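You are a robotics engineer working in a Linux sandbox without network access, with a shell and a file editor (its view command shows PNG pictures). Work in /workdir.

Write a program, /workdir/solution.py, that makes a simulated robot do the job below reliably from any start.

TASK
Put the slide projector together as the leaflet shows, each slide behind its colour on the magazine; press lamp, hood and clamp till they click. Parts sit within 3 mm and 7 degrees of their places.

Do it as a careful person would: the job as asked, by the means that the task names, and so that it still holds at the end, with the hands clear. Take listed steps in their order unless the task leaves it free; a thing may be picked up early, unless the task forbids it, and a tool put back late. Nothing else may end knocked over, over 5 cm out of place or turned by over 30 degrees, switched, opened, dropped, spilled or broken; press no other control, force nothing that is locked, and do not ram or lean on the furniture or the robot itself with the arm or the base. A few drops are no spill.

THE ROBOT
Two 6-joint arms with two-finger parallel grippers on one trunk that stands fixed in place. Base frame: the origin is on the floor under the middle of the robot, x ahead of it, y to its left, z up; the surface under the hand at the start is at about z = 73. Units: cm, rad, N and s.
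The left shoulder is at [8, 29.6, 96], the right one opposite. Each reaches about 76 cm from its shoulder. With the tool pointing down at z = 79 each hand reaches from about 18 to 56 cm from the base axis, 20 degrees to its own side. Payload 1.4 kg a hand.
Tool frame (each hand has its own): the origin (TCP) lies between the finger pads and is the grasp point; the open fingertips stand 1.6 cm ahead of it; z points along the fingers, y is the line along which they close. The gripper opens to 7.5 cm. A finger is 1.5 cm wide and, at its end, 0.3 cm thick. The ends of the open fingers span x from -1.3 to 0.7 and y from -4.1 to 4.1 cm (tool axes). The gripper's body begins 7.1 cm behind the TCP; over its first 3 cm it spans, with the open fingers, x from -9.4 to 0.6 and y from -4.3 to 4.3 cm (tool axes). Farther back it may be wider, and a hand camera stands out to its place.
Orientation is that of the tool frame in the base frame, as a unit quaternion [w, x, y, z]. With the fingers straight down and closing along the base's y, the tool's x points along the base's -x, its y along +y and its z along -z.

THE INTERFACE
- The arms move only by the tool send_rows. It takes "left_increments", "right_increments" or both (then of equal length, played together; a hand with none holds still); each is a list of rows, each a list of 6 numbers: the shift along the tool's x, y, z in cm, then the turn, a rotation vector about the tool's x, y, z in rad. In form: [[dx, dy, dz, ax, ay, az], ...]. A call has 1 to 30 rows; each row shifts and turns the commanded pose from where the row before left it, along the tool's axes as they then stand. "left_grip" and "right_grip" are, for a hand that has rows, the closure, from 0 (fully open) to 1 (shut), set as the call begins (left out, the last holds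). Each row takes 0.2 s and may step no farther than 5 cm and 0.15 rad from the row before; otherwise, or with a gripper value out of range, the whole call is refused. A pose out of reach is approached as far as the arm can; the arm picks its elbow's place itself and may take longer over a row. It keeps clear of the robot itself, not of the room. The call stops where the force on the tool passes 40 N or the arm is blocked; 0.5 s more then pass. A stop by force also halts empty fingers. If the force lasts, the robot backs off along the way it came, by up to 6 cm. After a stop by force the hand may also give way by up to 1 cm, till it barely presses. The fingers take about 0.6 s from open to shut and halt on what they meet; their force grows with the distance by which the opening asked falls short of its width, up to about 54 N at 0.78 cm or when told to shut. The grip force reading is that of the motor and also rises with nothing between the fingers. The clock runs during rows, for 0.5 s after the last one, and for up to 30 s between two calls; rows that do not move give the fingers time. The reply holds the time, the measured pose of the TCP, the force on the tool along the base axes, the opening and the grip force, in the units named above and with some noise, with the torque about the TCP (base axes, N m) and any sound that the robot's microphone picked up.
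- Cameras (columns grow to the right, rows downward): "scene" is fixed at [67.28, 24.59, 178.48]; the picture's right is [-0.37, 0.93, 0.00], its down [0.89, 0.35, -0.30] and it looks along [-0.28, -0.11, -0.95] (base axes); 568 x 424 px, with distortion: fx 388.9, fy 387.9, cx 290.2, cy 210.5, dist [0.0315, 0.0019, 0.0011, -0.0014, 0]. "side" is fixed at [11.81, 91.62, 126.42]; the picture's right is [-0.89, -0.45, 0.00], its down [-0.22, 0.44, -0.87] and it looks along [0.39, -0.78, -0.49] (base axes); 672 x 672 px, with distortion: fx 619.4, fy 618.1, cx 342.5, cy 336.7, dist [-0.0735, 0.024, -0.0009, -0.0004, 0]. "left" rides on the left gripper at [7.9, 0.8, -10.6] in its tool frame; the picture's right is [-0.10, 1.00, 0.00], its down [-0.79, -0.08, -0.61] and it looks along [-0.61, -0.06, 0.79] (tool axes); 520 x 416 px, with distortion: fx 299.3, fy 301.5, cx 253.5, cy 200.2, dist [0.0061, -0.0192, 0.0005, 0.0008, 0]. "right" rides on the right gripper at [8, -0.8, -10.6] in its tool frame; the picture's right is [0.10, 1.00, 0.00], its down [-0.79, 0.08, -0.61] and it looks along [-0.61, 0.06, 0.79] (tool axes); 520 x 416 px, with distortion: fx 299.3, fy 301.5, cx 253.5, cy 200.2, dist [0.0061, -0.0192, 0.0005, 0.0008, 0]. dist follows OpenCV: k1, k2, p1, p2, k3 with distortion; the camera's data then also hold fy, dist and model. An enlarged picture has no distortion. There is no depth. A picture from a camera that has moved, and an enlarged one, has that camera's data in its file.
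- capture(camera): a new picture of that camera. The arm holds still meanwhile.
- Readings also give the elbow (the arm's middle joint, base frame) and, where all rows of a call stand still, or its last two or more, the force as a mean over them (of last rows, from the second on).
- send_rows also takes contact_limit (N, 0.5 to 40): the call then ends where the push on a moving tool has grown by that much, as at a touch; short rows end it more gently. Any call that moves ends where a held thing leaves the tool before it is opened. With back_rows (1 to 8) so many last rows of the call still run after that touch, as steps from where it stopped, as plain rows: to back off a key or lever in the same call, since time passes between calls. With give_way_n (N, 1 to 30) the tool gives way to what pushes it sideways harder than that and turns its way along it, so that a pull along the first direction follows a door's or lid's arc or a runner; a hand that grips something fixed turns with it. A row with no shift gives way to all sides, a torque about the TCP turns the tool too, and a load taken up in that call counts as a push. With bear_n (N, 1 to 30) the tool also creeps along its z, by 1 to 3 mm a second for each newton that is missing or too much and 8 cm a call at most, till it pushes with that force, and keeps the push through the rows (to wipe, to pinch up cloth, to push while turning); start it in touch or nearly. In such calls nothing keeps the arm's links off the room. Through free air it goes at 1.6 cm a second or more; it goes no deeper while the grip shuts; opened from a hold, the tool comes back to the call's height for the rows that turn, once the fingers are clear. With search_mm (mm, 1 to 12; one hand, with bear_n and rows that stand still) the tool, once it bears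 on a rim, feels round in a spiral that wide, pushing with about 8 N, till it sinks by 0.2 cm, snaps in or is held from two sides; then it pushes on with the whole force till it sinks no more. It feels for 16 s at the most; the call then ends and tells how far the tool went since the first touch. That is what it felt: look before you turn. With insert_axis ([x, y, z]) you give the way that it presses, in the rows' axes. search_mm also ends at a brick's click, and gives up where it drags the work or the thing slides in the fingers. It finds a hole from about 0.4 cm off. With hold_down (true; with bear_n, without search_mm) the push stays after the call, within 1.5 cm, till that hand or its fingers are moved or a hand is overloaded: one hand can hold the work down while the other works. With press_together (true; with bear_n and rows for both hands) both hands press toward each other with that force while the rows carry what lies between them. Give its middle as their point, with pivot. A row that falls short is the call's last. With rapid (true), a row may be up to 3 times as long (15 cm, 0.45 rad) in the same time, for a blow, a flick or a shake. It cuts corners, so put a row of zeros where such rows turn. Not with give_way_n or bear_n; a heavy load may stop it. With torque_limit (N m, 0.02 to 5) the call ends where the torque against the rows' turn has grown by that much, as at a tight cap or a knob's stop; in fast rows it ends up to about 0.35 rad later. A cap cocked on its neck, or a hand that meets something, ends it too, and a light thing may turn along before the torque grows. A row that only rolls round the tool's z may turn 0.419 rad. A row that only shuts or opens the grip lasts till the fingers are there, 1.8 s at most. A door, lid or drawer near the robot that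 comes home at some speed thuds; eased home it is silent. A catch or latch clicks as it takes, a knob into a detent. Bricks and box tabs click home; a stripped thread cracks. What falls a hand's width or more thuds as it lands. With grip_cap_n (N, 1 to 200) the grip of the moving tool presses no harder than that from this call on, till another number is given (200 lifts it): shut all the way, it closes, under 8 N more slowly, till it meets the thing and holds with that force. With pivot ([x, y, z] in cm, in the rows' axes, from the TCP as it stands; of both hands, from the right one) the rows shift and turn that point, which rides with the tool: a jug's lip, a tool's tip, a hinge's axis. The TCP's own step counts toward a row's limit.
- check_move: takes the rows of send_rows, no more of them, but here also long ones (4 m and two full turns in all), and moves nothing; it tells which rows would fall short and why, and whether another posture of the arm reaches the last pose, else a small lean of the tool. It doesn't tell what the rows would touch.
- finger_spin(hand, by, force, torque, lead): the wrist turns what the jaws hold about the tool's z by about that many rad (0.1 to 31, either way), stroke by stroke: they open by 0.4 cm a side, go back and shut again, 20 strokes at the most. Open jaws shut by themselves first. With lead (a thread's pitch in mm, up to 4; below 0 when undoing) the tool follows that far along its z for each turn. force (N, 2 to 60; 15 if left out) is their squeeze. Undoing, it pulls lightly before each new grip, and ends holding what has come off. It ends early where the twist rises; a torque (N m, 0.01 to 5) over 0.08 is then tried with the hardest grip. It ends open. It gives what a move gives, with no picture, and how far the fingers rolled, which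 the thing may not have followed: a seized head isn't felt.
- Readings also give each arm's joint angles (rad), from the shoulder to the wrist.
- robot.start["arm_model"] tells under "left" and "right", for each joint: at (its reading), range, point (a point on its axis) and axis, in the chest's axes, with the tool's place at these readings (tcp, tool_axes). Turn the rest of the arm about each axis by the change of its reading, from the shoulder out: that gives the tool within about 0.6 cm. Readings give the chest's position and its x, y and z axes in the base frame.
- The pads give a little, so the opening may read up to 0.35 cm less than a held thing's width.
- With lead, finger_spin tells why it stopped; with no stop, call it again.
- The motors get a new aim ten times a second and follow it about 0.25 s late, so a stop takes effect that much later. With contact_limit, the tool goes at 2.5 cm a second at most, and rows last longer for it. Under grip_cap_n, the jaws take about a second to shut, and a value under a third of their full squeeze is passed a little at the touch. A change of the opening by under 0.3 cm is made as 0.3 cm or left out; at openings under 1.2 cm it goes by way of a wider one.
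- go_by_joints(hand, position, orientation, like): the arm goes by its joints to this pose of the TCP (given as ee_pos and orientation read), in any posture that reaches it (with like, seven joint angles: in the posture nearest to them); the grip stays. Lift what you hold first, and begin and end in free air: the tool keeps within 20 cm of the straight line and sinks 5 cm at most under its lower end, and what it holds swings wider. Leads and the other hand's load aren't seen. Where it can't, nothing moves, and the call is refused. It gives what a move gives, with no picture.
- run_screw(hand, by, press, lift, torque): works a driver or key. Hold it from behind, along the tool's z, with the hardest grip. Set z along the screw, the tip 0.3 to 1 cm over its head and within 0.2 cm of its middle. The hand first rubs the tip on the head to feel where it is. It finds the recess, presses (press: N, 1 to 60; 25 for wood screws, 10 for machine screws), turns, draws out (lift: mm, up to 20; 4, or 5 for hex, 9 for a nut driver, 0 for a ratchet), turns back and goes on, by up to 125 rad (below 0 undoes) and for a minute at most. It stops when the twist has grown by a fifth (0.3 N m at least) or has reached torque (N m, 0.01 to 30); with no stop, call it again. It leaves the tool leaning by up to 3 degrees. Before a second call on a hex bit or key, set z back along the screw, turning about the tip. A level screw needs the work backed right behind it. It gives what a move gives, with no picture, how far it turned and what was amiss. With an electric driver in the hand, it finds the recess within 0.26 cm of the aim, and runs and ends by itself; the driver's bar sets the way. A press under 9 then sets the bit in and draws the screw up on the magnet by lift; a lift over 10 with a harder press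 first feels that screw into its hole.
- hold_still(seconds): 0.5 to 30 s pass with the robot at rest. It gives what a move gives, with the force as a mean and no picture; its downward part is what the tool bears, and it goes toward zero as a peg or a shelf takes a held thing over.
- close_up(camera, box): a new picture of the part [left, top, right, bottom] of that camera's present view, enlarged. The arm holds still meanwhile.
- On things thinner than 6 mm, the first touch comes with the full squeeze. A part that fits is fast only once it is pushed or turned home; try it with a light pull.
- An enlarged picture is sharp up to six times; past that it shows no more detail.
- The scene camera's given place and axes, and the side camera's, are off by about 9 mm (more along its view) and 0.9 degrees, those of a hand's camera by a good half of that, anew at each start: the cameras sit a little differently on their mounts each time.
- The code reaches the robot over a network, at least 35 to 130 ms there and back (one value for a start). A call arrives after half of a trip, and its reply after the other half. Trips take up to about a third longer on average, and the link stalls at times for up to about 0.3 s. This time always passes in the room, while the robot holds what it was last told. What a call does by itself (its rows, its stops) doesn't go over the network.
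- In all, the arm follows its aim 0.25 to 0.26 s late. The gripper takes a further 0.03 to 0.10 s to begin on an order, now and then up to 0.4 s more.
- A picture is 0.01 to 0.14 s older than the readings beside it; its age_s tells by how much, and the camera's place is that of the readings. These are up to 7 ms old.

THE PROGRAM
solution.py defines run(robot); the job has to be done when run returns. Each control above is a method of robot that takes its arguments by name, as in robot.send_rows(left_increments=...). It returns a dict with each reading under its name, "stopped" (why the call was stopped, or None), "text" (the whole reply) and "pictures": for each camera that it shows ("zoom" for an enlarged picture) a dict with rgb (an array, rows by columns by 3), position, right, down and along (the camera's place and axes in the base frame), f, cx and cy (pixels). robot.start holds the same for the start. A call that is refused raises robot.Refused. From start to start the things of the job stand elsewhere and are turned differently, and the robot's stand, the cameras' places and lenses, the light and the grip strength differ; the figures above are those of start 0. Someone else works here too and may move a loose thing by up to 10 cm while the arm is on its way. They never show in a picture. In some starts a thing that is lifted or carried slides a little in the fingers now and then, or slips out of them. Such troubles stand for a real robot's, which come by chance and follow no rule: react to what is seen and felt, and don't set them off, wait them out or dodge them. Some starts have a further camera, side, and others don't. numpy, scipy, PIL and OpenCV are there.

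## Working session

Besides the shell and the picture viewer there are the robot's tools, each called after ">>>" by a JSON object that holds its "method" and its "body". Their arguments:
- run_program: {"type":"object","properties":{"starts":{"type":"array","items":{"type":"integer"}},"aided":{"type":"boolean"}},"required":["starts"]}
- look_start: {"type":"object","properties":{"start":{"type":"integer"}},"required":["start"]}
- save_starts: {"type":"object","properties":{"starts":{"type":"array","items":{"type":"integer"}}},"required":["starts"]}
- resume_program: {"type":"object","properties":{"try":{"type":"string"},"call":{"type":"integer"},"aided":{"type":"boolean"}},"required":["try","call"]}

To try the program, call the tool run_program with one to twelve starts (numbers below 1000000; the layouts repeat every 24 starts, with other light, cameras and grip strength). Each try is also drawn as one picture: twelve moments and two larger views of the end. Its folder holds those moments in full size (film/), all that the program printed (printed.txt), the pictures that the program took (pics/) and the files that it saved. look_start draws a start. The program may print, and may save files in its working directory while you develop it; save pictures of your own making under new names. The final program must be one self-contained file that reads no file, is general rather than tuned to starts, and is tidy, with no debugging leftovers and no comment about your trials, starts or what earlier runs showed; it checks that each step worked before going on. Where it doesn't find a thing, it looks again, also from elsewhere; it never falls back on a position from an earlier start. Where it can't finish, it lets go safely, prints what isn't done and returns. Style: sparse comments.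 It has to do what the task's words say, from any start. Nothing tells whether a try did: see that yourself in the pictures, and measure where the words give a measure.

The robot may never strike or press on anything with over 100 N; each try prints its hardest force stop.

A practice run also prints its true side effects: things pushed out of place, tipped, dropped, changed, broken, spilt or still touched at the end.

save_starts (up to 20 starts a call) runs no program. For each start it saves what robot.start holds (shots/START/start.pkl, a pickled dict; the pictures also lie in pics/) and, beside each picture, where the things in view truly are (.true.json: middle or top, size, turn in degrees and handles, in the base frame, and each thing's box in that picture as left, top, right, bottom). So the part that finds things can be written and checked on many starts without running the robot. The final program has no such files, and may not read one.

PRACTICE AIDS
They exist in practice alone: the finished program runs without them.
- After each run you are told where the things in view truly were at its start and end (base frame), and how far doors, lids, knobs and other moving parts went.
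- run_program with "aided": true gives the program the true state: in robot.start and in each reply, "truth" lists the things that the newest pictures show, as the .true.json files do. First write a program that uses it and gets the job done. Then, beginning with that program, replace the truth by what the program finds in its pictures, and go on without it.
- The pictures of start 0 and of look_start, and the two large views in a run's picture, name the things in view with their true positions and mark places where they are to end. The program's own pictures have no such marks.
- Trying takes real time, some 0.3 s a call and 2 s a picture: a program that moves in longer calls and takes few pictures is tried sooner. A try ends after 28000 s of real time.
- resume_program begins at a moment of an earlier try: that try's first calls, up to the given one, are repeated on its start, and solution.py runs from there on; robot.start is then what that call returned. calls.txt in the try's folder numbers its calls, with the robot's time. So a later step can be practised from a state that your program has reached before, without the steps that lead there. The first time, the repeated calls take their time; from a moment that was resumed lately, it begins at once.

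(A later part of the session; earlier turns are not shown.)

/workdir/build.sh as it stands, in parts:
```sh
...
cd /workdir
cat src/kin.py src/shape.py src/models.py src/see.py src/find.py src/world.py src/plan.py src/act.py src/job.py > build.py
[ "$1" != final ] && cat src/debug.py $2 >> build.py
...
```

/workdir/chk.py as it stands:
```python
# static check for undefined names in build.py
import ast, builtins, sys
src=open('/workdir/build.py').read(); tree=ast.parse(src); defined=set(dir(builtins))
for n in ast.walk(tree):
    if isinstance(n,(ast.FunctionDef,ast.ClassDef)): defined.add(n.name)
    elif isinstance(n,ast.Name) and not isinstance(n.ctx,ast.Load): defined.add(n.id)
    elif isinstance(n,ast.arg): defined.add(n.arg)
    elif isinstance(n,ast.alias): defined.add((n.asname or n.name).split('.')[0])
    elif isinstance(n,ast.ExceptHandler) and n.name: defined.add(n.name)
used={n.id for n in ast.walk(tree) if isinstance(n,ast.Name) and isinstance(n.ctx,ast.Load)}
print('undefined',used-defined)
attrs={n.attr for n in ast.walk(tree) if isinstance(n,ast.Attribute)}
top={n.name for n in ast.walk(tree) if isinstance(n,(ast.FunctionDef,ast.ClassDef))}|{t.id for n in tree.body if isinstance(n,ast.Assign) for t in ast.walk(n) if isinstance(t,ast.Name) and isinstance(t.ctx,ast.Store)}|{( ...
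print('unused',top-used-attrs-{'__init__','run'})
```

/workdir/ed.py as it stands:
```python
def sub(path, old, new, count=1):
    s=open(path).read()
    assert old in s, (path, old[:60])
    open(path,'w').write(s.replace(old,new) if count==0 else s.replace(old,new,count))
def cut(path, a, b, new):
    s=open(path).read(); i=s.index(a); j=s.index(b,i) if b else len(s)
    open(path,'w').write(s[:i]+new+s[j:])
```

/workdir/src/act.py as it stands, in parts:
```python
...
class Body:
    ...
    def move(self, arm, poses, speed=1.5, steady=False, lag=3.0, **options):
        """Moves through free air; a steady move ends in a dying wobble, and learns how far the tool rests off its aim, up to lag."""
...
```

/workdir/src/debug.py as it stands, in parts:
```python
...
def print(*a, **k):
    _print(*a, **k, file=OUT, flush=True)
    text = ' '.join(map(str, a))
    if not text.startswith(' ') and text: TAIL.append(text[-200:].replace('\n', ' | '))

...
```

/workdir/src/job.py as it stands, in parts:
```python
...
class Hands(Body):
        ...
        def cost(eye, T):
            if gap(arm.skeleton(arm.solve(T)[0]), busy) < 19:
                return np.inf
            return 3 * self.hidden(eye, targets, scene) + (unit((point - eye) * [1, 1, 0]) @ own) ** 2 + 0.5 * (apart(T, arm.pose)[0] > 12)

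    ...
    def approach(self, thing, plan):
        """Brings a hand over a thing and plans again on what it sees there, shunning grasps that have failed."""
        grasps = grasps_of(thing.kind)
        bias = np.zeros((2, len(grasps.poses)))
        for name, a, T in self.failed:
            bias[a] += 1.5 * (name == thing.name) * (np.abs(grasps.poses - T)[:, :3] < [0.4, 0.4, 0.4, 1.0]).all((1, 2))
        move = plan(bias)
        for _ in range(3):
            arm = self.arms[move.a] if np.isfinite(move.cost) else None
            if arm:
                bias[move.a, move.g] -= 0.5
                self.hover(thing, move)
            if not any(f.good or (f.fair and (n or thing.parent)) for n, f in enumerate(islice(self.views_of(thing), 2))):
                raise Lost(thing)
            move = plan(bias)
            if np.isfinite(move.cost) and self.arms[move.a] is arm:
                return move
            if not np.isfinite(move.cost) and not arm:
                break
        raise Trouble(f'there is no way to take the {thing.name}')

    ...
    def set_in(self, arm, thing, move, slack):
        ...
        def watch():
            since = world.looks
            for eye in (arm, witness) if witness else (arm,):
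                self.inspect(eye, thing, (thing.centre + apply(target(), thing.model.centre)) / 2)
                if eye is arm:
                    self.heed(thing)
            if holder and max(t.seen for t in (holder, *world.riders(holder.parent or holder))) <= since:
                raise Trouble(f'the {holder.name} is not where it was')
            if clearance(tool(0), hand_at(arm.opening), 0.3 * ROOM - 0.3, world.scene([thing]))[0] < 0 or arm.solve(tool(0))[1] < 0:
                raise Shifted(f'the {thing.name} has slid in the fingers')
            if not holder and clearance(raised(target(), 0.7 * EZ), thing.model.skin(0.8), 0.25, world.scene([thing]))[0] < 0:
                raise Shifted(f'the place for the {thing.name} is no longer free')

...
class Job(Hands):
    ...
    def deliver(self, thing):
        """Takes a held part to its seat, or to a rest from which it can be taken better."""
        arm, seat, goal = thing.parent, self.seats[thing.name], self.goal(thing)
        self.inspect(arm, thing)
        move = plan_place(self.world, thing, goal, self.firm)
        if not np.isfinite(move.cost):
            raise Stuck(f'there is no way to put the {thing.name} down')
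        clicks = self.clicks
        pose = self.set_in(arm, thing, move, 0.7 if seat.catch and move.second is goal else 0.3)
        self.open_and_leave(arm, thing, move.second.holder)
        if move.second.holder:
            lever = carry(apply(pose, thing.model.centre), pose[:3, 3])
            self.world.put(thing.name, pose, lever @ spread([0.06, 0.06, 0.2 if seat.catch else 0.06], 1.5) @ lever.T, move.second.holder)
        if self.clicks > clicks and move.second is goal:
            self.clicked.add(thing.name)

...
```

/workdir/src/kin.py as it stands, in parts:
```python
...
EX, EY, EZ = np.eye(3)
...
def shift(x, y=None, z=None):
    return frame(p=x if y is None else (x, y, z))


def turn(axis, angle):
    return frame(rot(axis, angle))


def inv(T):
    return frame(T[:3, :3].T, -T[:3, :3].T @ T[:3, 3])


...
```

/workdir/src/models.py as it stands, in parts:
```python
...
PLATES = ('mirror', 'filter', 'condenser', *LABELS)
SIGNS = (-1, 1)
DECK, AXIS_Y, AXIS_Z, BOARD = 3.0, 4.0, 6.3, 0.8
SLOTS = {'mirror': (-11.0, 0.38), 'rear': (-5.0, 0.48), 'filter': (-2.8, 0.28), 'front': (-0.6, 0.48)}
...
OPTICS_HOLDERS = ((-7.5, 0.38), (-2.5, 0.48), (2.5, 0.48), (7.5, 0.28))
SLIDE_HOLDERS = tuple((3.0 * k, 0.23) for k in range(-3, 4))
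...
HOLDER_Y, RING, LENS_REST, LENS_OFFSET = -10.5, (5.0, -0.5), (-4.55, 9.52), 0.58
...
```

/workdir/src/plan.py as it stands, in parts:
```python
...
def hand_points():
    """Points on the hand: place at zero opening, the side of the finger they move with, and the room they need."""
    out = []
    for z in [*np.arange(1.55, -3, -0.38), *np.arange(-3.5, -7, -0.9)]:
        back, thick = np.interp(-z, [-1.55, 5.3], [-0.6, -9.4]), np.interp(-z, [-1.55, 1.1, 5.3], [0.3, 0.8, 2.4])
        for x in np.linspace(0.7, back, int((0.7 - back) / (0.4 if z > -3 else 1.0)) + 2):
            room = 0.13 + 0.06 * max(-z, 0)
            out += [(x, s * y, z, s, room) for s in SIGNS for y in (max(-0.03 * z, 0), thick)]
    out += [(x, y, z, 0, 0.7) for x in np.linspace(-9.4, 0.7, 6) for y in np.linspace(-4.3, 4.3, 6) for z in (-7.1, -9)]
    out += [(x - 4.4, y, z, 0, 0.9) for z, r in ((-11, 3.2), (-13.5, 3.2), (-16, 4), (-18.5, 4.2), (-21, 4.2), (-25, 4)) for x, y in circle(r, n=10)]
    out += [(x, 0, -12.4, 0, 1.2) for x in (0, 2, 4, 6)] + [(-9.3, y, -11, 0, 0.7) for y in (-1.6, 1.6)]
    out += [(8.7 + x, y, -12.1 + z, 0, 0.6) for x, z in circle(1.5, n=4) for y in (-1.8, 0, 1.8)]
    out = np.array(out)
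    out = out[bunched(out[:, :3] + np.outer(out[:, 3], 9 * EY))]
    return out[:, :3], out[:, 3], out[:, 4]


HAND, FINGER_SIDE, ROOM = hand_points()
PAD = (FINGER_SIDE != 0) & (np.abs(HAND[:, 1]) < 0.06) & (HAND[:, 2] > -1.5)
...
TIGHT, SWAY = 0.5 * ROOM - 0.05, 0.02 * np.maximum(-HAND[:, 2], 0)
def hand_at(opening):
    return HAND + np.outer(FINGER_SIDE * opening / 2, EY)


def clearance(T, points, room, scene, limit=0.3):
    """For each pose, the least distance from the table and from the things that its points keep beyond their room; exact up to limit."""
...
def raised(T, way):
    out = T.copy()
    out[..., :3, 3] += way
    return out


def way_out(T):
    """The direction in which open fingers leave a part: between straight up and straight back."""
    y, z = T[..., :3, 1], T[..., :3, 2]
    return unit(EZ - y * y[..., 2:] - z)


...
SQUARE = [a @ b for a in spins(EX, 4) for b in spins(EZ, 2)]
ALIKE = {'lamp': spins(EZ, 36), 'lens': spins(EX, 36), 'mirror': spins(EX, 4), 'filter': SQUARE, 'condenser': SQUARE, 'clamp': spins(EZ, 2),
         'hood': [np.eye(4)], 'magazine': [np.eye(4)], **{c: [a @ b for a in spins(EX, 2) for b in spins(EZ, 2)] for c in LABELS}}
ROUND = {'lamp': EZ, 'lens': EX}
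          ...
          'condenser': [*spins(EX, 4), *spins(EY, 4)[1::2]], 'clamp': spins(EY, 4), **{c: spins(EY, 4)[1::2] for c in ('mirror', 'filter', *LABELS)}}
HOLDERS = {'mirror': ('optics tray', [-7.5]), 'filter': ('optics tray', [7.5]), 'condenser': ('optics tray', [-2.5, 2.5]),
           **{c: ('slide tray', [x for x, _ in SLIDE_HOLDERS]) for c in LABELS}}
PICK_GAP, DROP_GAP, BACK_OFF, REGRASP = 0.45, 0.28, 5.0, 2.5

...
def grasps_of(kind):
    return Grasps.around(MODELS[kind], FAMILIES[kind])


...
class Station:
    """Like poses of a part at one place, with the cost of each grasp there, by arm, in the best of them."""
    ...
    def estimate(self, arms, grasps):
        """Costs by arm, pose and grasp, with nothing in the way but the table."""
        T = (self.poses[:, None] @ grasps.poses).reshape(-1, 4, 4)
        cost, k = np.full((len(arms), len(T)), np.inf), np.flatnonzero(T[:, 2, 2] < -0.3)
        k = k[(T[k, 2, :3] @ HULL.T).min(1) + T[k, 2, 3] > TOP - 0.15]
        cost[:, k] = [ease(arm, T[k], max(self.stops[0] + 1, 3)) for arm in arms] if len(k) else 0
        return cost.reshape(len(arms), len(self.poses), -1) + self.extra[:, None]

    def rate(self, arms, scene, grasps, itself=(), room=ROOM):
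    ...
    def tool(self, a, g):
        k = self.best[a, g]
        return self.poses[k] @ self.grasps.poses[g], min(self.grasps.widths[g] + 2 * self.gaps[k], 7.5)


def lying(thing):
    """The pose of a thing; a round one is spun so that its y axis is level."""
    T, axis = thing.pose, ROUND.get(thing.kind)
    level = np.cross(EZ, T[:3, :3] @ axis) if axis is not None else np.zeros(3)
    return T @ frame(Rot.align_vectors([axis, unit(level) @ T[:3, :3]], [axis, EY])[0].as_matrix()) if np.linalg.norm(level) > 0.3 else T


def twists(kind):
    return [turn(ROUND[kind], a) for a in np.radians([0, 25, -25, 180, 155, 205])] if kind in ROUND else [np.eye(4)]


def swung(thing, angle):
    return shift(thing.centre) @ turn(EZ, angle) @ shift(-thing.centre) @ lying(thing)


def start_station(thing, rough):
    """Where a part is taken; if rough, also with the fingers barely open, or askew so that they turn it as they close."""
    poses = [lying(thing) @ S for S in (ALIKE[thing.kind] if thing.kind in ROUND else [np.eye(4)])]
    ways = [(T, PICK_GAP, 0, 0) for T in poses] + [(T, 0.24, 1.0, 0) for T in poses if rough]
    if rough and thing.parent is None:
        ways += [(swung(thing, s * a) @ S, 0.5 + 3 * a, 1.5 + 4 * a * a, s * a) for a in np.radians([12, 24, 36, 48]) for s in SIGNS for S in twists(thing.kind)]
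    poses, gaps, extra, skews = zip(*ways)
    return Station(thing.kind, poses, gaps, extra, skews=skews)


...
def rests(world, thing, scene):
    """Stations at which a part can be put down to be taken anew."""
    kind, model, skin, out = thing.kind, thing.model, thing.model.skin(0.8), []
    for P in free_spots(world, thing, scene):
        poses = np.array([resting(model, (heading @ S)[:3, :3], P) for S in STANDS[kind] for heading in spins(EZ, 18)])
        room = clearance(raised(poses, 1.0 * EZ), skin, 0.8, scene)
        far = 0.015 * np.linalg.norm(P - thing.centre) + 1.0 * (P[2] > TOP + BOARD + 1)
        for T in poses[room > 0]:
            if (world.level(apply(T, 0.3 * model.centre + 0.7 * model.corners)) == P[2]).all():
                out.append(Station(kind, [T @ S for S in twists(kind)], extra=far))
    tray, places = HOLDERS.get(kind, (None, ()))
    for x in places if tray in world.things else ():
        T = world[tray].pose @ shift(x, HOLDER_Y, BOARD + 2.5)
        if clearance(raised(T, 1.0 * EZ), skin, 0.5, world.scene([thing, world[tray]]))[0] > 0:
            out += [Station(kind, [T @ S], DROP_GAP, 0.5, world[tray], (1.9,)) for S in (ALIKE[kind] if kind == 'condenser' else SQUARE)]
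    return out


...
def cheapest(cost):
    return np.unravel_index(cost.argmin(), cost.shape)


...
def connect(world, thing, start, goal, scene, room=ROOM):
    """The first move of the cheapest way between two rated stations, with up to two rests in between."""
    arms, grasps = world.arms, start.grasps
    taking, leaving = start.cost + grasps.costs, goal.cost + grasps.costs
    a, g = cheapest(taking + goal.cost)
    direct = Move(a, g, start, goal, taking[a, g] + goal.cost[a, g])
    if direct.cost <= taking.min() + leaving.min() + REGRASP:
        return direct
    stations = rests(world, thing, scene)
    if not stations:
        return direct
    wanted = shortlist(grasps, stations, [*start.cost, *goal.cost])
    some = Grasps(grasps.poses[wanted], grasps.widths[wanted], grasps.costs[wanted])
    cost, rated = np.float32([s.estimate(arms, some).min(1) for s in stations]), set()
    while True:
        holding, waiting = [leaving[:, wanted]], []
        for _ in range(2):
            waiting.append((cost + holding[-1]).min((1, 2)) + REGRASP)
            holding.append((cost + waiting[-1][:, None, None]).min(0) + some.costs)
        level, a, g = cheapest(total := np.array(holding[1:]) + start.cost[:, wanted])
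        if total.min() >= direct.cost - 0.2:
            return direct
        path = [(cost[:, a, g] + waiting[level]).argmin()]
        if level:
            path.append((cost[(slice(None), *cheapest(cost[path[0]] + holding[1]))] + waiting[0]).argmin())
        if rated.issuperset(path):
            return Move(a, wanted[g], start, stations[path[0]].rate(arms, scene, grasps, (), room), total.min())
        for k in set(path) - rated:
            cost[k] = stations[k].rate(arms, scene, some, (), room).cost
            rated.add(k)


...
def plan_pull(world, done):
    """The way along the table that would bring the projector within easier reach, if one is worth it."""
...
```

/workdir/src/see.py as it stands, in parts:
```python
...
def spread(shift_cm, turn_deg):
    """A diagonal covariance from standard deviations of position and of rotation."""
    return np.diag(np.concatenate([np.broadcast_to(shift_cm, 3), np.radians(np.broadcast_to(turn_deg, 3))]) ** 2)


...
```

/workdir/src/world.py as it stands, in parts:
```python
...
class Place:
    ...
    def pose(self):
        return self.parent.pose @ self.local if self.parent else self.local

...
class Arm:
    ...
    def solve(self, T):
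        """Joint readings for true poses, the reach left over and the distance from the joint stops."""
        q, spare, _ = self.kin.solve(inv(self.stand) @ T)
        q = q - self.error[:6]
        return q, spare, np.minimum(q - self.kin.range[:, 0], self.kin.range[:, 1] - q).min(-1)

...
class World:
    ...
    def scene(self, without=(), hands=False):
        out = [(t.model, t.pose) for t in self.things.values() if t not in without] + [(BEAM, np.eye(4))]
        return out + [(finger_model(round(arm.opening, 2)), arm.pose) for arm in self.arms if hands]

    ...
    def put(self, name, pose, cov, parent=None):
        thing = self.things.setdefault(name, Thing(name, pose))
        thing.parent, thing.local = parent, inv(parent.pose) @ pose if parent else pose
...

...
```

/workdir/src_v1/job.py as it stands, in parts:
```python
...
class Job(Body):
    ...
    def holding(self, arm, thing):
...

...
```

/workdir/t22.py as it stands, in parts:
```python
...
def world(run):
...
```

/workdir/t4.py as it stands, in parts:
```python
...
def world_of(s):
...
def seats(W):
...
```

```bash
cd /workdir && sed -n 1,58p src/shape.py
```

```text
NEAR, BUNCH = 2.5, 12


def bunched(P):
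    """An order of points in which each run of BUNCH lies close together."""
    if len(P) <= BUNCH:
        return np.arange(len(P))
    halves = np.split(np.argsort(P[:, np.ptp(P, axis=0).argmax()], kind='stable'), [-(-len(P) // (2 * BUNCH)) * BUNCH])
    return np.concatenate([k[bunched(P[k])] for k in halves])


class Solid:
    """A convex body lofted through rings of points. Edges: 'all', 'outline' (rounded bodies) or 'none'."""

    def __init__(self, rings, paint, edges='all'):
        V = np.array(rings, float)
        m, n = V.shape[:2]
        N = np.roll(V, -1, 1)
        normals = np.concatenate([np.cross(N[1:] - V[:-1], V[1:] - N[:-1]).reshape(-1, 3), np.cross(V[[0, -1]], N[[0, -1]]).sum(1)])
        points = np.concatenate([V[:-1].reshape(-1, 3), V[[0, -1], 0]])
        self.points = V.reshape(-1, 3)
        normals = unit(normals)
        normals *= np.sign(((points - self.points.mean(0)) * normals).sum(1))[:, None]
        self.normals, self.offsets = normals, (normals @ self.points.T).max(1)
        side = np.arange((m - 1) * n).reshape(m - 1, n)
        faces = np.vstack([np.full(n, side.size), side, np.full(n, side.size + 1)])
        self.a = np.concatenate([self.points, V[:-1].reshape(-1, 3)])
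        self.b = np.concatenate([N.reshape(-1, 3), V[1:].reshape(-1, 3)])
        self.n1 = normals[np.concatenate([faces[:-1].ravel(), side.ravel()])]
        self.n2 = normals[np.concatenate([faces[1:].ravel(), np.roll(side, 1, 1).ravel()])]
        self.crease = ((self.n1 * self.n2).sum(1) < 0.88) & (edges == 'all')
        self.paint, self.drawn = paint, edges != 'none'
        self.slanted = (np.abs(normals).max(1) < 0.99).any() and np.ptp(self.points, axis=0).min() > 0.5 and n in (3, 24)


def lift(outline, z, axis=2):
    ring = np.column_stack([outline, np.full(len(outline), z)])
    return ring[:, [[2, 0, 1], [0, 2, 1], [0, 1, 2]][axis]]


def rectangle(x0, x1, y0, y1, radius=0.0, steps=4):
    (x0, x1), (y0, y1) = sorted((x0, x1)), sorted((y0, y1))
    if not radius:
        return np.array([[x1, y1], [x0, y1], [x0, y0], [x1, y0]])
    a = np.linspace(0, np.pi / 2, steps)
    corners = rectangle(x0 + radius, x1 - radius, y0 + radius, y1 - radius)
    return np.vstack([c + radius * np.column_stack([np.cos(a + k * np.pi / 2), np.sin(a + k * np.pi / 2)]) for k, c in enumerate(corners)])


def circle(radius, centre=(0, 0), n=24):
    a = np.arange(n) * 2 * np.pi / n
    return radius * np.column_stack([np.cos(a), np.sin(a)]) + centre


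def prism(outline, lo, hi, paint, axis=2, edges='all'):
    return Solid([lift(outline, lo, axis), lift(outline, hi, axis)], paint, edges)
```

```bash
cd /workdir && export OMP_NUM_THREADS=1 OPENBLAS_NUM_THREADS=1; python - <<'E'
from ed import *
sub('src/shape.py',"        self.paint, self.drawn = paint, edges != 'none'\n        self.slanted = (np.abs(normals).max(1) < 0.99).any() and np.ptp(self.points, axis=0).min() > 0.5 and n in (3, 24)\n","        self.paint, self.drawn, self.slanted = paint, edges != 'none', n in (3, 24) and edges != 'none'\n")
E
python t6.py lens 5 22; cat > t23.py <<'E'
from t4 import *
s,name=int(sys.argv[1]),sys.argv[2]
W=world_of(s); P=W['projector']; step=plan_pull(W,[])
if step is not None: P.local=raised(P.local,step)
for n,G,stops in seats(W):
    t=W[n]
    if n==name: break
    t.local=G
goal=Station(t.kind,[G@S for S in ALIKE[t.kind]],DROP_GAP,stops=stops); g=grasps_of(t.kind); sc=W.scene([t])
goal.rate(W.arms,sc,g); st=start_station(t,True).rate(W.arms,sc,g,[(t.model,t.pose)])
R=rests(W,t,sc); print(len(R),len(g.poses)); R=R[::int(sys.argv[3])]
def desc(m): return {('LR'[a],float(w)):int((m[a]&(g.widths==w)).sum()) for a in (0,1) for w in np.unique(g.widths) if (m[a]&(g.widths==w)).any()}
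C=np.isfinite([r.rate(W.arms,sc,g).cost for r in R]); m=np.isfinite(st.cost); print('goal',desc(np.isfinite(goal.cost)))
for k in range(4):
    print(k,desc(m),'meets',desc(m&np.isfinite(goal.cost))); m=m|C[(C&m).any((1,2))].any(0)
E
python t23.py 20 mirror 1 & python t23.py 13 clamp 1 > v/o2.txt; wait; cat v/o2.txt
```

```text
proj [48.312  3.196 72.989] -89.0
5 at [ 67.871 -17.666  76.124] axes z-comp [ 0.004 -0.004  1.   ] yaw x,y,z [-91.  -1.  50.]
   start n [ 0 68] goal n [ 26 128] R w=4.3 cost=1.3 (0.5+0.8+0.0) tilts 33>15 [52.408 -5.726 79.31 ] [0.001 0.003 1.   ]
proj [50.517 -1.567 72.94 ] -97.0
22 at [77.726 -7.497 75.226] axes z-comp [0.033 0.023 0.999] yaw x,y,z [ 160. -110.   15.]
   start n [0 0] goal n [ 20 122] L w=3.82 cost=inf (inf+0.1+inf) tilts 17>15 [ 53.304 -10.957  79.296] [0.004 0.005 1.   ]
   spots [[59, 34], [55, 46], [49, 48], [53, 52], [45, 52], [49, 56], [45, 60], [63, 38], [47, 8], [47, -12], [55, -36], [63, -12], [63, -6], [45, 16], [63, 0], [51, 16]]
520 4608
goal {('L', 5.0): 8, ('R', 0.6): 56, ('R', 5.0): 100}
0 {('L', 0.6): 57, ('L', 5.0): 312} meets {}
1 {('L', 0.6): 114, ('L', 5.0): 915, ('R', 5.0): 106} meets {}
2 {('L', 0.6): 399, ('L', 5.0): 1894, ('R', 5.0): 236} meets {}
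3 {('L', 0.6): 456, ('L', 5.0): 1920, ('R', 5.0): 236} meets {}
864 3084
goal {('L', 2.46): 48, ('L', 5.38): 18}
0 {('R', 0.64): 13, ('R', 0.7): 64, ('R', 3.77): 12, ('R', 5.38): 27} meets {}
1 {('L', 0.64): 47, ('L', 0.7): 292, ('L', 2.46): 15, ('L', 3.77): 47, ('L', 5.38): 232, ('R', 0.64): 41, ('R', 0.7): 270, ('R', 3.77): 28, ('R', 5.38): 238} meets {}
2 {('L', 0.64): 50, ('L', 0.7): 594, ('L', 2.46): 30, ('L', 3.77): 52, ('L', 5.38): 434, ('R', 0.64): 47, ('R', 0.7): 544, ('R', 2.46): 26, ('R', 3.77): 44, ('R', 5.38): 430} meets {}
3 {('L', 0.64): 100, ('L', 0.7): 748, ('L', 2.46): 210, ('L', 3.77): 104, ('L', 5.38): 878, ('R', 0.64): 68, ('R', 0.7): 660, ('R', 2.46): 99, ('R', 3.77): 64, ('R', 5.38): 673} meets {('L', 2.46): 42, ('L', 5.38): 18}
```

```bash
cd /workdir && export OMP_NUM_THREADS=1 OPENBLAS_NUM_THREADS=1; python - <<'E'
from ed import *
P='src/plan.py'; J='src/job.py'
cut(P,"def swung(thing, angle):","def start_station",'''def swung(thing, angle):
    """The poses of a thing turned on the spot: about its middle and, if it is round, about either end."""
    ends = [s * 0.7 * thing.model.radius * thing.pose[:3, :3] @ ROUND[thing.kind] for s in SIGNS if thing.kind in ROUND]
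    return [shift(P) @ turn(EZ, angle) @ shift(-P) @ lying(thing) @ S for P in thing.centre + [np.zeros(3), *ends] for S in twists(thing.kind)]


''')
sub(P,"ways += [(swung(thing, s * a) @ S, 0.5 + 3 * a, 1.5 + 4 * a * a, s * a) for a in np.radians([12, 24, 36, 48]) for s in SIGNS for S in twists(thing.kind)]",
      "ways += [(T, 0.5 + 3 * a, 1.5 + 4 * a * a, s * a) for a in np.radians([12, 24, 36, 48]) for s in SIGNS for T in swung(thing, s * a)]")
cut(P,"HOLDERS = {","PICK_GAP, DROP_GAP",'''HOLDERS = [(tray, (x, HOLDER_Y, BOARD + 2.5), half, 1.9) for tray, slots in (('optics tray', OPTICS_HOLDERS), ('slide tray', SLIDE_HOLDERS)) for x, half in slots]
HOLDERS += [('projector', (x, AXIS_Y, AXIS_Z), half, 2.5) for x, half in SLOTS.values()]
''')
cut(P,"    tray, places = HOLDERS.get","    return out\n\n\nclass Move",'''    for name, place, half, stop in HOLDERS:
        if name in world.things and kind in PLATES and 0.06 < half - model.high[0, 0] < 0.2:
            T = world[name].pose @ shift(place)
            if clearance(raised(T, 1.0 * EZ), skin, 0.5, world.scene([thing, world[name]]))[0] > 0:
                out += [Station(kind, [T @ S], DROP_GAP, 0.5 + (name == 'projector'), world[name], (stop,)) for S in SQUARE]
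''')
sub(P,"with up to two rests in between","with up to three rests in between")
sub(P,"        for _ in range(2):\n            waiting","        for _ in range(3):\n            waiting")
sub(P,'''        if level:
            path.append((cost[(slice(None), *cheapest(cost[path[0]] + holding[1]))] + waiting[0]).argmin())
''','''        for n in range(level, 0, -1):
            path.append((cost[(slice(None), *cheapest(cost[path[-1]] + holding[n]))] + waiting[n - 1]).argmin())
''')
sub(J,'''            self.world.put(thing.name, pose, lever @ spread([0.06, 0.06, 0.2 if seat.catch else 0.06], 1.5) @ lever.T, move.second.holder)
''','''            play = spread([0.06, 0.06, 0.2 if seat.catch else 0.06], 1.5) if move.second is goal else spread([0.2, 0.2, 0.06], 5)
            self.world.put(thing.name, pose, lever @ play @ lever.T, move.second.holder)
''')
E
python t6.py lens 22; python t6.py clamp 13; python t6.py mirror 20
```

```text
proj [50.517 -1.567 72.94 ] -97.0
22 at [77.726 -7.497 75.226] axes z-comp [0.033 0.023 0.999] yaw x,y,z [ 160. -110.   15.]
   start n [0 0] goal n [ 20 122] L w=3.82 cost=inf (inf+0.1+inf) tilts 17>15 [ 53.304 -10.957  79.296] [0.004 0.005 1.   ]
   spots [[59, 34], [55, 46], [49, 48], [53, 52], [45, 52], [49, 56], [45, 60], [63, 38], [47, 8], [47, -12], [55, -36], [63, -12], [63, -6], [45, 16], [63, 0], [51, 16]]
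proj [50.842 -1.436 73.189] 24.0
13 at [ 60.343 -39.324  74.459] axes z-comp [-0.987  0.037 -0.156] yaw x,y,z [118.  41. -49.]
   start n [  0 116] goal n [66  0] R w=5.38 cost=14.5 (0.0+0.1+0.5) tilts 21>30 [ 53.327 -15.856  74.23 ] [-1.  0.  0.]
   start n [  0 164] goal n [66  0] R w=5.38 cost=9.4 (0.1+0.1+1.3) tilts 15>15 [42.444 13.212 74.23 ] [-1.  0.  0.]
   start n [254  72] goal n [66  0] R w=5.38 cost=4.3 (0.5+0.1+0.4) tilts 52>38 [41. 12. 73.] [0. 0. 1.]
proj [50.626 -4.204 73.119] 161.0
20 at [43.986 37.569 76.222] axes z-comp [0.005 0.003 1.   ] yaw x,y,z [-90.  -0. 125.]
   start n [368   0] goal n [  8 156] L w=5.0 cost=7.2 (0.1+0.8+1.8) tilts 30>30 [49.893 -8.159 79.434] [-0.005  0.003  1.   ]
   start n [20 70] goal n [  8 156] R w=0.6 cost=0.6 (0.2+0.1+0.2) tilts 37>37 [ 59.745 -11.487  79.482] [-0.005  0.003  1.   ]
```

```bash
cd /workdir && export OMP_NUM_THREADS=1 OPENBLAS_NUM_THREADS=1; cat > t24.py <<'E'
from t4 import *
W=world_of(22); t=W['lens']; g=grasps_of('lens'); P=W['projector']; P.local=raised(P.local,plan_pull(W,[])); sc=W.scene([t])
st=start_station(t,True); e=st.estimate(W.arms,g); print(np.isfinite(e).sum((1,2)))
ks,gs=np.nonzero(np.isfinite(e[1])); out=[]
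for k,j in zip(ks,gs):
    T=st.poses[k]@g.poses[j]; H=hand_at(min(7.5,g.widths[j]+2*st.gaps[k])); Q=raised(T,.2*EZ)
    c={n:round(float(clearance(Q,H,ROOM,s)[0]),2) for n,s in dict(table=[],leaf=[(W['leaflet'].model,W['leaflet'].pose)],tray=[(W['slide tray'].model,W['slide tray'].pose)],own=[(t.model,t.pose)]).items()}
    out.append((min(c.values()),round(np.degrees(st.skews[k])),round(np.degrees(np.arccos(-T[2,2]))),round(T[2,1],2),round(float(W.arms[1].solve(T)[1]),2),c))
for o in sorted(out,key=lambda o:-o[0])[:8]: print(*o)
E
python t24.py
```

```text
[  0 220]
0.29 36 58 0.0 0.69 {'table': 0.29, 'leaf': 0.29, 'tray': 0.29, 'own': 0.29}
0.29 36 58 0.0 0.69 {'table': 0.29, 'leaf': 0.29, 'tray': 0.29, 'own': 0.29}
-0.04 0 61 0.64 0.99 {'table': 0.03, 'leaf': 0.03, 'tray': 0.03, 'own': -0.04}
-0.04 0 61 0.64 0.99 {'table': 0.03, 'leaf': 0.03, 'tray': 0.03, 'own': -0.04}
-0.06 0 61 0.64 1.54 {'table': -0.06, 'leaf': -0.06, 'tray': -0.06, 'own': -0.06}
-0.06 0 61 0.64 1.54 {'table': -0.06, 'leaf': -0.06, 'tray': -0.06, 'own': -0.06}
-0.06 0 61 0.64 1.54 {'table': 0.08, 'leaf': 0.08, 'tray': 0.08, 'own': -0.06}
-0.06 0 61 0.64 1.54 {'table': 0.08, 'leaf': 0.08, 'tray': 0.08, 'own': -0.06}
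```

```bash
cd /workdir && export OMP_NUM_THREADS=1 OPENBLAS_NUM_THREADS=1; cat > t24.py <<'E'
from t4 import *
import lib
W=world_of(22); t=W['lens']; g=grasps_of('lens'); P=W['projector']; P.local=raised(P.local,plan_pull(W,[]))
for n,G,stops in seats(W)[:6]: W[n].local=G
sc=W.scene([t])
for tw in ([0,25,-25],[0,15,30,45,-15,-30,-45]):
  lib.twists=lambda kind:[turn(ROUND[kind],np.radians(a+b)) for a in tw for b in (0,180)]
  for room in (ROOM,TIGHT,TIGHT-.1):
    for dx in (0,.7):
      t.local=raised(t.local,dx*EX); t0=time.time(); st=start_station(t,True).rate(W.arms,sc,g,[(t.model,t.pose)],room); t.local=raised(t.local,-dx*EX); a,j=cheapest(st.cost); T=st.tool(a,j)[0]
      print(len(tw),dx,np.isfinite(st.cost).sum(),round(st.cost.min(),1),np.degrees(st.skews[st.best[a,j]]).round(),round(np.degrees(np.arccos(-T[2,2]))),T[2,1].round(2),f'{time.time()-t0:.1f}s',end=' | ')
    print()
E
python t24.py
```

```text
3 0 0 inf 0.0 17 -0.0 1.6s | 3 0.7 0 inf 0.0 17 -0.0 0.2s | 
3 0 0 inf 0.0 17 -0.0 0.2s | 3 0.7 0 inf 0.0 17 -0.0 0.2s | 
3 0 4 6.9 48.0 61 -0.42 0.2s | 3 0.7 2 5.6 36.0 58 0.0 0.2s | 
7 0 0 inf 0.0 17 -0.0 0.4s | 7 0.7 0 inf 0.0 17 -0.0 0.3s | 
7 0 0 inf 0.0 17 -0.0 0.3s | 7 0.7 0 inf 0.0 17 -0.0 0.3s | 
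7 0 0 inf 0.0 17 -0.0 0.3s | 7 0.7 2 5.6 36.0 58 0.0 0.3s | 
```

```bash
cd /workdir && export OMP_NUM_THREADS=1 OPENBLAS_NUM_THREADS=1; sed -i 's/0.3 \* ROOM - 0.3, world/TIGHT - 0.2, world/' src/job.py; cat > t24.py <<'E'
from t4 import *
W=world_of(22); t=W['lens']; g=grasps_of('lens'); P=W['projector']; P.local=raised(P.local,plan_pull(W,[]))
for n,G,stops in seats(W)[:6]: W[n].local=G
st=start_station(t,True); e=st.estimate(W.arms,g)
ks,gs=np.nonzero(np.isfinite(e[1])); out=[]
for k,j in zip(ks,gs):
    T=st.poses[k]@g.poses[j]; H=hand_at(min(7.5,g.widths[j]+2*st.gaps[k])); c=[]
    for back, up in ((0, 0.2), (1.2, 0), (2.8, 0), (BACK_OFF, 0)):
        Q=raised(T, back * way_out(T) + up * EZ)
        c.append(min((round(float(clearance(Q,H,ROOM,[(x.model,x.pose)])[0]),2),n) for n,x in W.things.items()))
    out.append((sum(v for v,_ in c),round(np.degrees(st.skews[k])),round(np.degrees(np.arccos(-T[2,2]))),round(T[2,1],2),c,(inv(t.pose)@T)[:3,3]))
for o in sorted(out,key=lambda o:-o[0])[:12:2]: print(*o[1:])
E
python t24.py
```

```text
48 61 -0.42 [(-0.29, 'blue'), (0.3, 'blue'), (0.3, 'blue'), (0.3, 'blue')] [2.621 2.526 0.513]
48 61 -0.42 [(-0.26, 'blue'), (0.13, 'projector'), (0.26, 'projector'), (0.3, 'blue')] [3.089 3.046 0.508]
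48 58 0.0 [(-0.1, 'blue'), (-0.14, 'magazine'), (-0.26, 'magazine'), (0.3, 'blue')] [1.758 5.38  0.156]
48 61 -0.42 [(-0.29, 'blue'), (-0.38, 'slide tray'), (0.16, 'magazine'), (0.3, 'blue')] [1.598 4.824 0.493]
48 61 -0.42 [(-0.26, 'blue'), (-0.38, 'slide tray'), (-0.14, 'magazine'), (0.3, 'blue')] [2.067 5.344 0.489]
48 58 0.0 [(-0.59, 'slide tray'), (-0.2, 'magazine'), (-0.32, 'magazine'), (0.3, 'blue')] [1.881 5.512 0.547]
```

```bash
cd /workdir && cat build.sh && wc -l src/*.py
```

```text
#!/bin/bash
# build.sh [dev|final] [extra file]
cd /workdir
cat src/kin.py src/shape.py src/models.py src/see.py src/find.py src/world.py src/plan.py src/act.py src/job.py > build.py
[ "$1" != final ] && cat src/debug.py $2 >> build.py
python -c "import ast;ast.parse(open('/workdir/build.py').read())" && cp build.py solution.py && wc -l solution.py
   333 src/act.py
   111 src/debug.py
    74 src/exp_base.py
   147 src/find.py
   464 src/job.py
   120 src/kin.py
   131 src/models.py
   148 src/models_param.py
   393 src/plan.py
   258 src/see.py
   157 src/shape.py
   376 src/world.py
  2712 total
```

```bash
cd /workdir && export OMP_NUM_THREADS=1 OPENBLAS_NUM_THREADS=1 && ./build.sh && python chk.py; cat all24.sh; cat t4.py; df -h /workdir | tail -1; ls runs | tail -15
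```

```text
2490 solution.py
undefined set()
unused {'__getattr__', '__getitem__'}
export OMP_NUM_THREADS=1 OPENBLAS_NUM_THREADS=1
python $1 $(seq 0 11) > v/o1.txt 2>&1 & python $1 $(seq 12 23) > v/o2.txt 2>&1; wait; cat v/o1.txt v/o2.txt
from lib import *
import time
def world_of(s):
    D,out=pickle.load(open(f'v/det{s}.pkl','rb')); W=World(startof(s)); W.outline=out
    for n,T in D.items(): W.put(n,T,spread(.1,1))
    for n in ('mirror','filter',*LABELS): W[n].parent=Place(np.eye(4))
    return W
def seats(W):
    P=W['projector'].pose; M=P@shift(*WELL,DECK)
    return [(n,P@s.pose,s.stops) for n,s in SEATS.items()]+[(c,M@shift(1.5*(k-3),0,2.875),(2.7,)) for k,c in enumerate(LABELS)]
def runplan(W,only=None):
    line=''; tot=0
    for n,G,stops in seats(W):
        t=W[n]; goal=Station(t.kind,[G@S for S in ALIKE[t.kind]],DROP_GAP,stops=stops)
        if n in LABELS[1:-1] or (only and n not in only): t.local=G; continue
        m=plan_pick(W,t,goal,0); tot+=min(m.cost,20)
        if np.isfinite(m.cost):
            k=m.first.best[m.a,m.g]
            if m.cost>3 or m.second is not goal: line+=f" {n[:4]}{'' if m.second is goal else '*'}{'~' if m.first.skews[k] else '!' if m.first.extra[k] else ''}{m.cost:.1f}"
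        else: line+=f" {n[:4].upper()}:"+('s' if not np.isfinite(m.first.cost.min()) else '')+('g' if not np.isfinite(goal.cost.min()) else '')
        t.local=G
    return line,tot
if __name__=='__main__':
  for s in map(int,sys.argv[1:]):
        t0=time.time(); W=world_of(s); P=W['projector']
        X=float(os.environ.get('X',99)); edge=W.outline[:,0].min()
        d=0*max(X-P.local[0,3], edge+1-apply(P.pose,P.model.points)[:,0].min())
        P.local=shift(min(d,0),0,0)@P.local
        step=plan_pull(W,[]); txt=''
        if step is not None:
            h=plan_haul(W,step,0); txt=f"pull {step[:2]} {'LR'[h.a]} w={h.first.grasps.widths[h.g]} c={h.cost:.1f} tilt={np.degrees(np.arccos(-h.first.tool(h.a,h.g)[0][2,2])):.0f} |"
            if np.isfinite(h.cost): P.local=raised(P.local,step)
        line,tot=runplan(W); print(s,f'x={P.local[0,3]:.0f}',txt,line,f'{time.time()-t0:.0f}s',flush=True)
/dev/vda        252G  1.9G   80G   3% /
020_start3
021_start0
021_start1
022_start48
022_start49
022_start50
022_start52
022_start53
022_start54
022_start55
022_start56
022_start57
022_start58
022_start59
022_start60
```

```bash
cd /workdir && time bash all24.sh t4.py
```

```text
0 x=40 pull [-11.  -2.] L w=0.8 c=0.2 tilt=15 |  lamp*5.4 clam*3.8 9s
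1 x=40 pull [-9. -4.] L w=0.8 c=0.2 tilt=15 |  hood~3.2 clam*7.6 4s
2 x=47   lamp*3.7 4s
3 x=42 pull [-8.  0.] L w=0.8 c=0.2 tilt=15 |  lamp*4.4 clam*8.8 5s
4 x=46 pull [-8. -2.] L w=0.8 c=0.4 tilt=30 |  lamp*4.4 hood3.5 clam*11.4 6s
5 x=48 pull [-11.  -4.] L w=0.8 c=0.7 tilt=38 |  lamp*4.8 hood*~13.6 clam*5.8 4s
6 x=50 pull [-5. -6.] R w=0.8 c=0.4 tilt=30 |  lamp*4.9 cond*4.2 clam*7.0 6s
7 x=51 pull [-5.  4.] R w=0.8 c=0.9 tilt=46 |  clam*10.7 4s
8 x=47   hood*3.8 2s
9 x=42 pull [-7. -6.] L w=0.8 c=0.2 tilt=8 |  clam*5.4 3s
10 x=43 pull [-8. -6.] L w=0.8 c=0.3 tilt=15 |  lamp*5.5 cond*4.5 clam*5.7 5s
11 x=44 pull [-7.  2.] L w=0.8 c=0.3 tilt=22 |  lamp*4.5 clam*5.8 4s
12 x=46   lamp*5.2 7s
13 x=51 pull [-4. -2.] L w=0.8 c=0.4 tilt=30 |  lamp*4.8 lens*4.7 clam*14.5 10s
14 x=49 pull [-5. -6.] R w=0.8 c=1.3 tilt=53 |  hood*4.4 lens*5.8 clam*10.5 4s
15 x=45   lamp*4.1 3s
16 x=46 pull [-4.  0.] R w=0.8 c=0.3 tilt=22 |  lamp*4.8 hood~7.3 3s
17 x=43 pull [-10.  -2.] L w=0.8 c=0.4 tilt=30 |  lamp*3.9 3s
18 x=43 pull [-11.  -2.] L w=0.8 c=0.3 tilt=22 |  cond*5.3 hood~6.7 clam*8.2 6s
19 x=48   lamp*6.1 hood*4.0 clam*5.2 4s
20 x=51 pull [-4. -4.] R w=0.8 c=0.3 tilt=15 |  lamp*4.6 mirr*7.2 cond*3.8 clam*8.5 6s
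21 x=44 pull [-7.  0.] R w=0.8 c=0.4 tilt=30 |  lamp*5.8 hood~4.9 clam*9.1 4s
22 x=51 pull [-12.  -4.] L w=0.8 c=1.2 tilt=53 |  lamp*5.4 cond3.2 cond3.2 hood3.5 LENS:s 3s
23 x=49 pull [-6.  4.] L w=0.8 c=0.3 tilt=23 |  hood~5.7 clam*11.2 maga*3.8 6s
real	0m59.300s
user	1m53.258s
sys	0m1.565s
```

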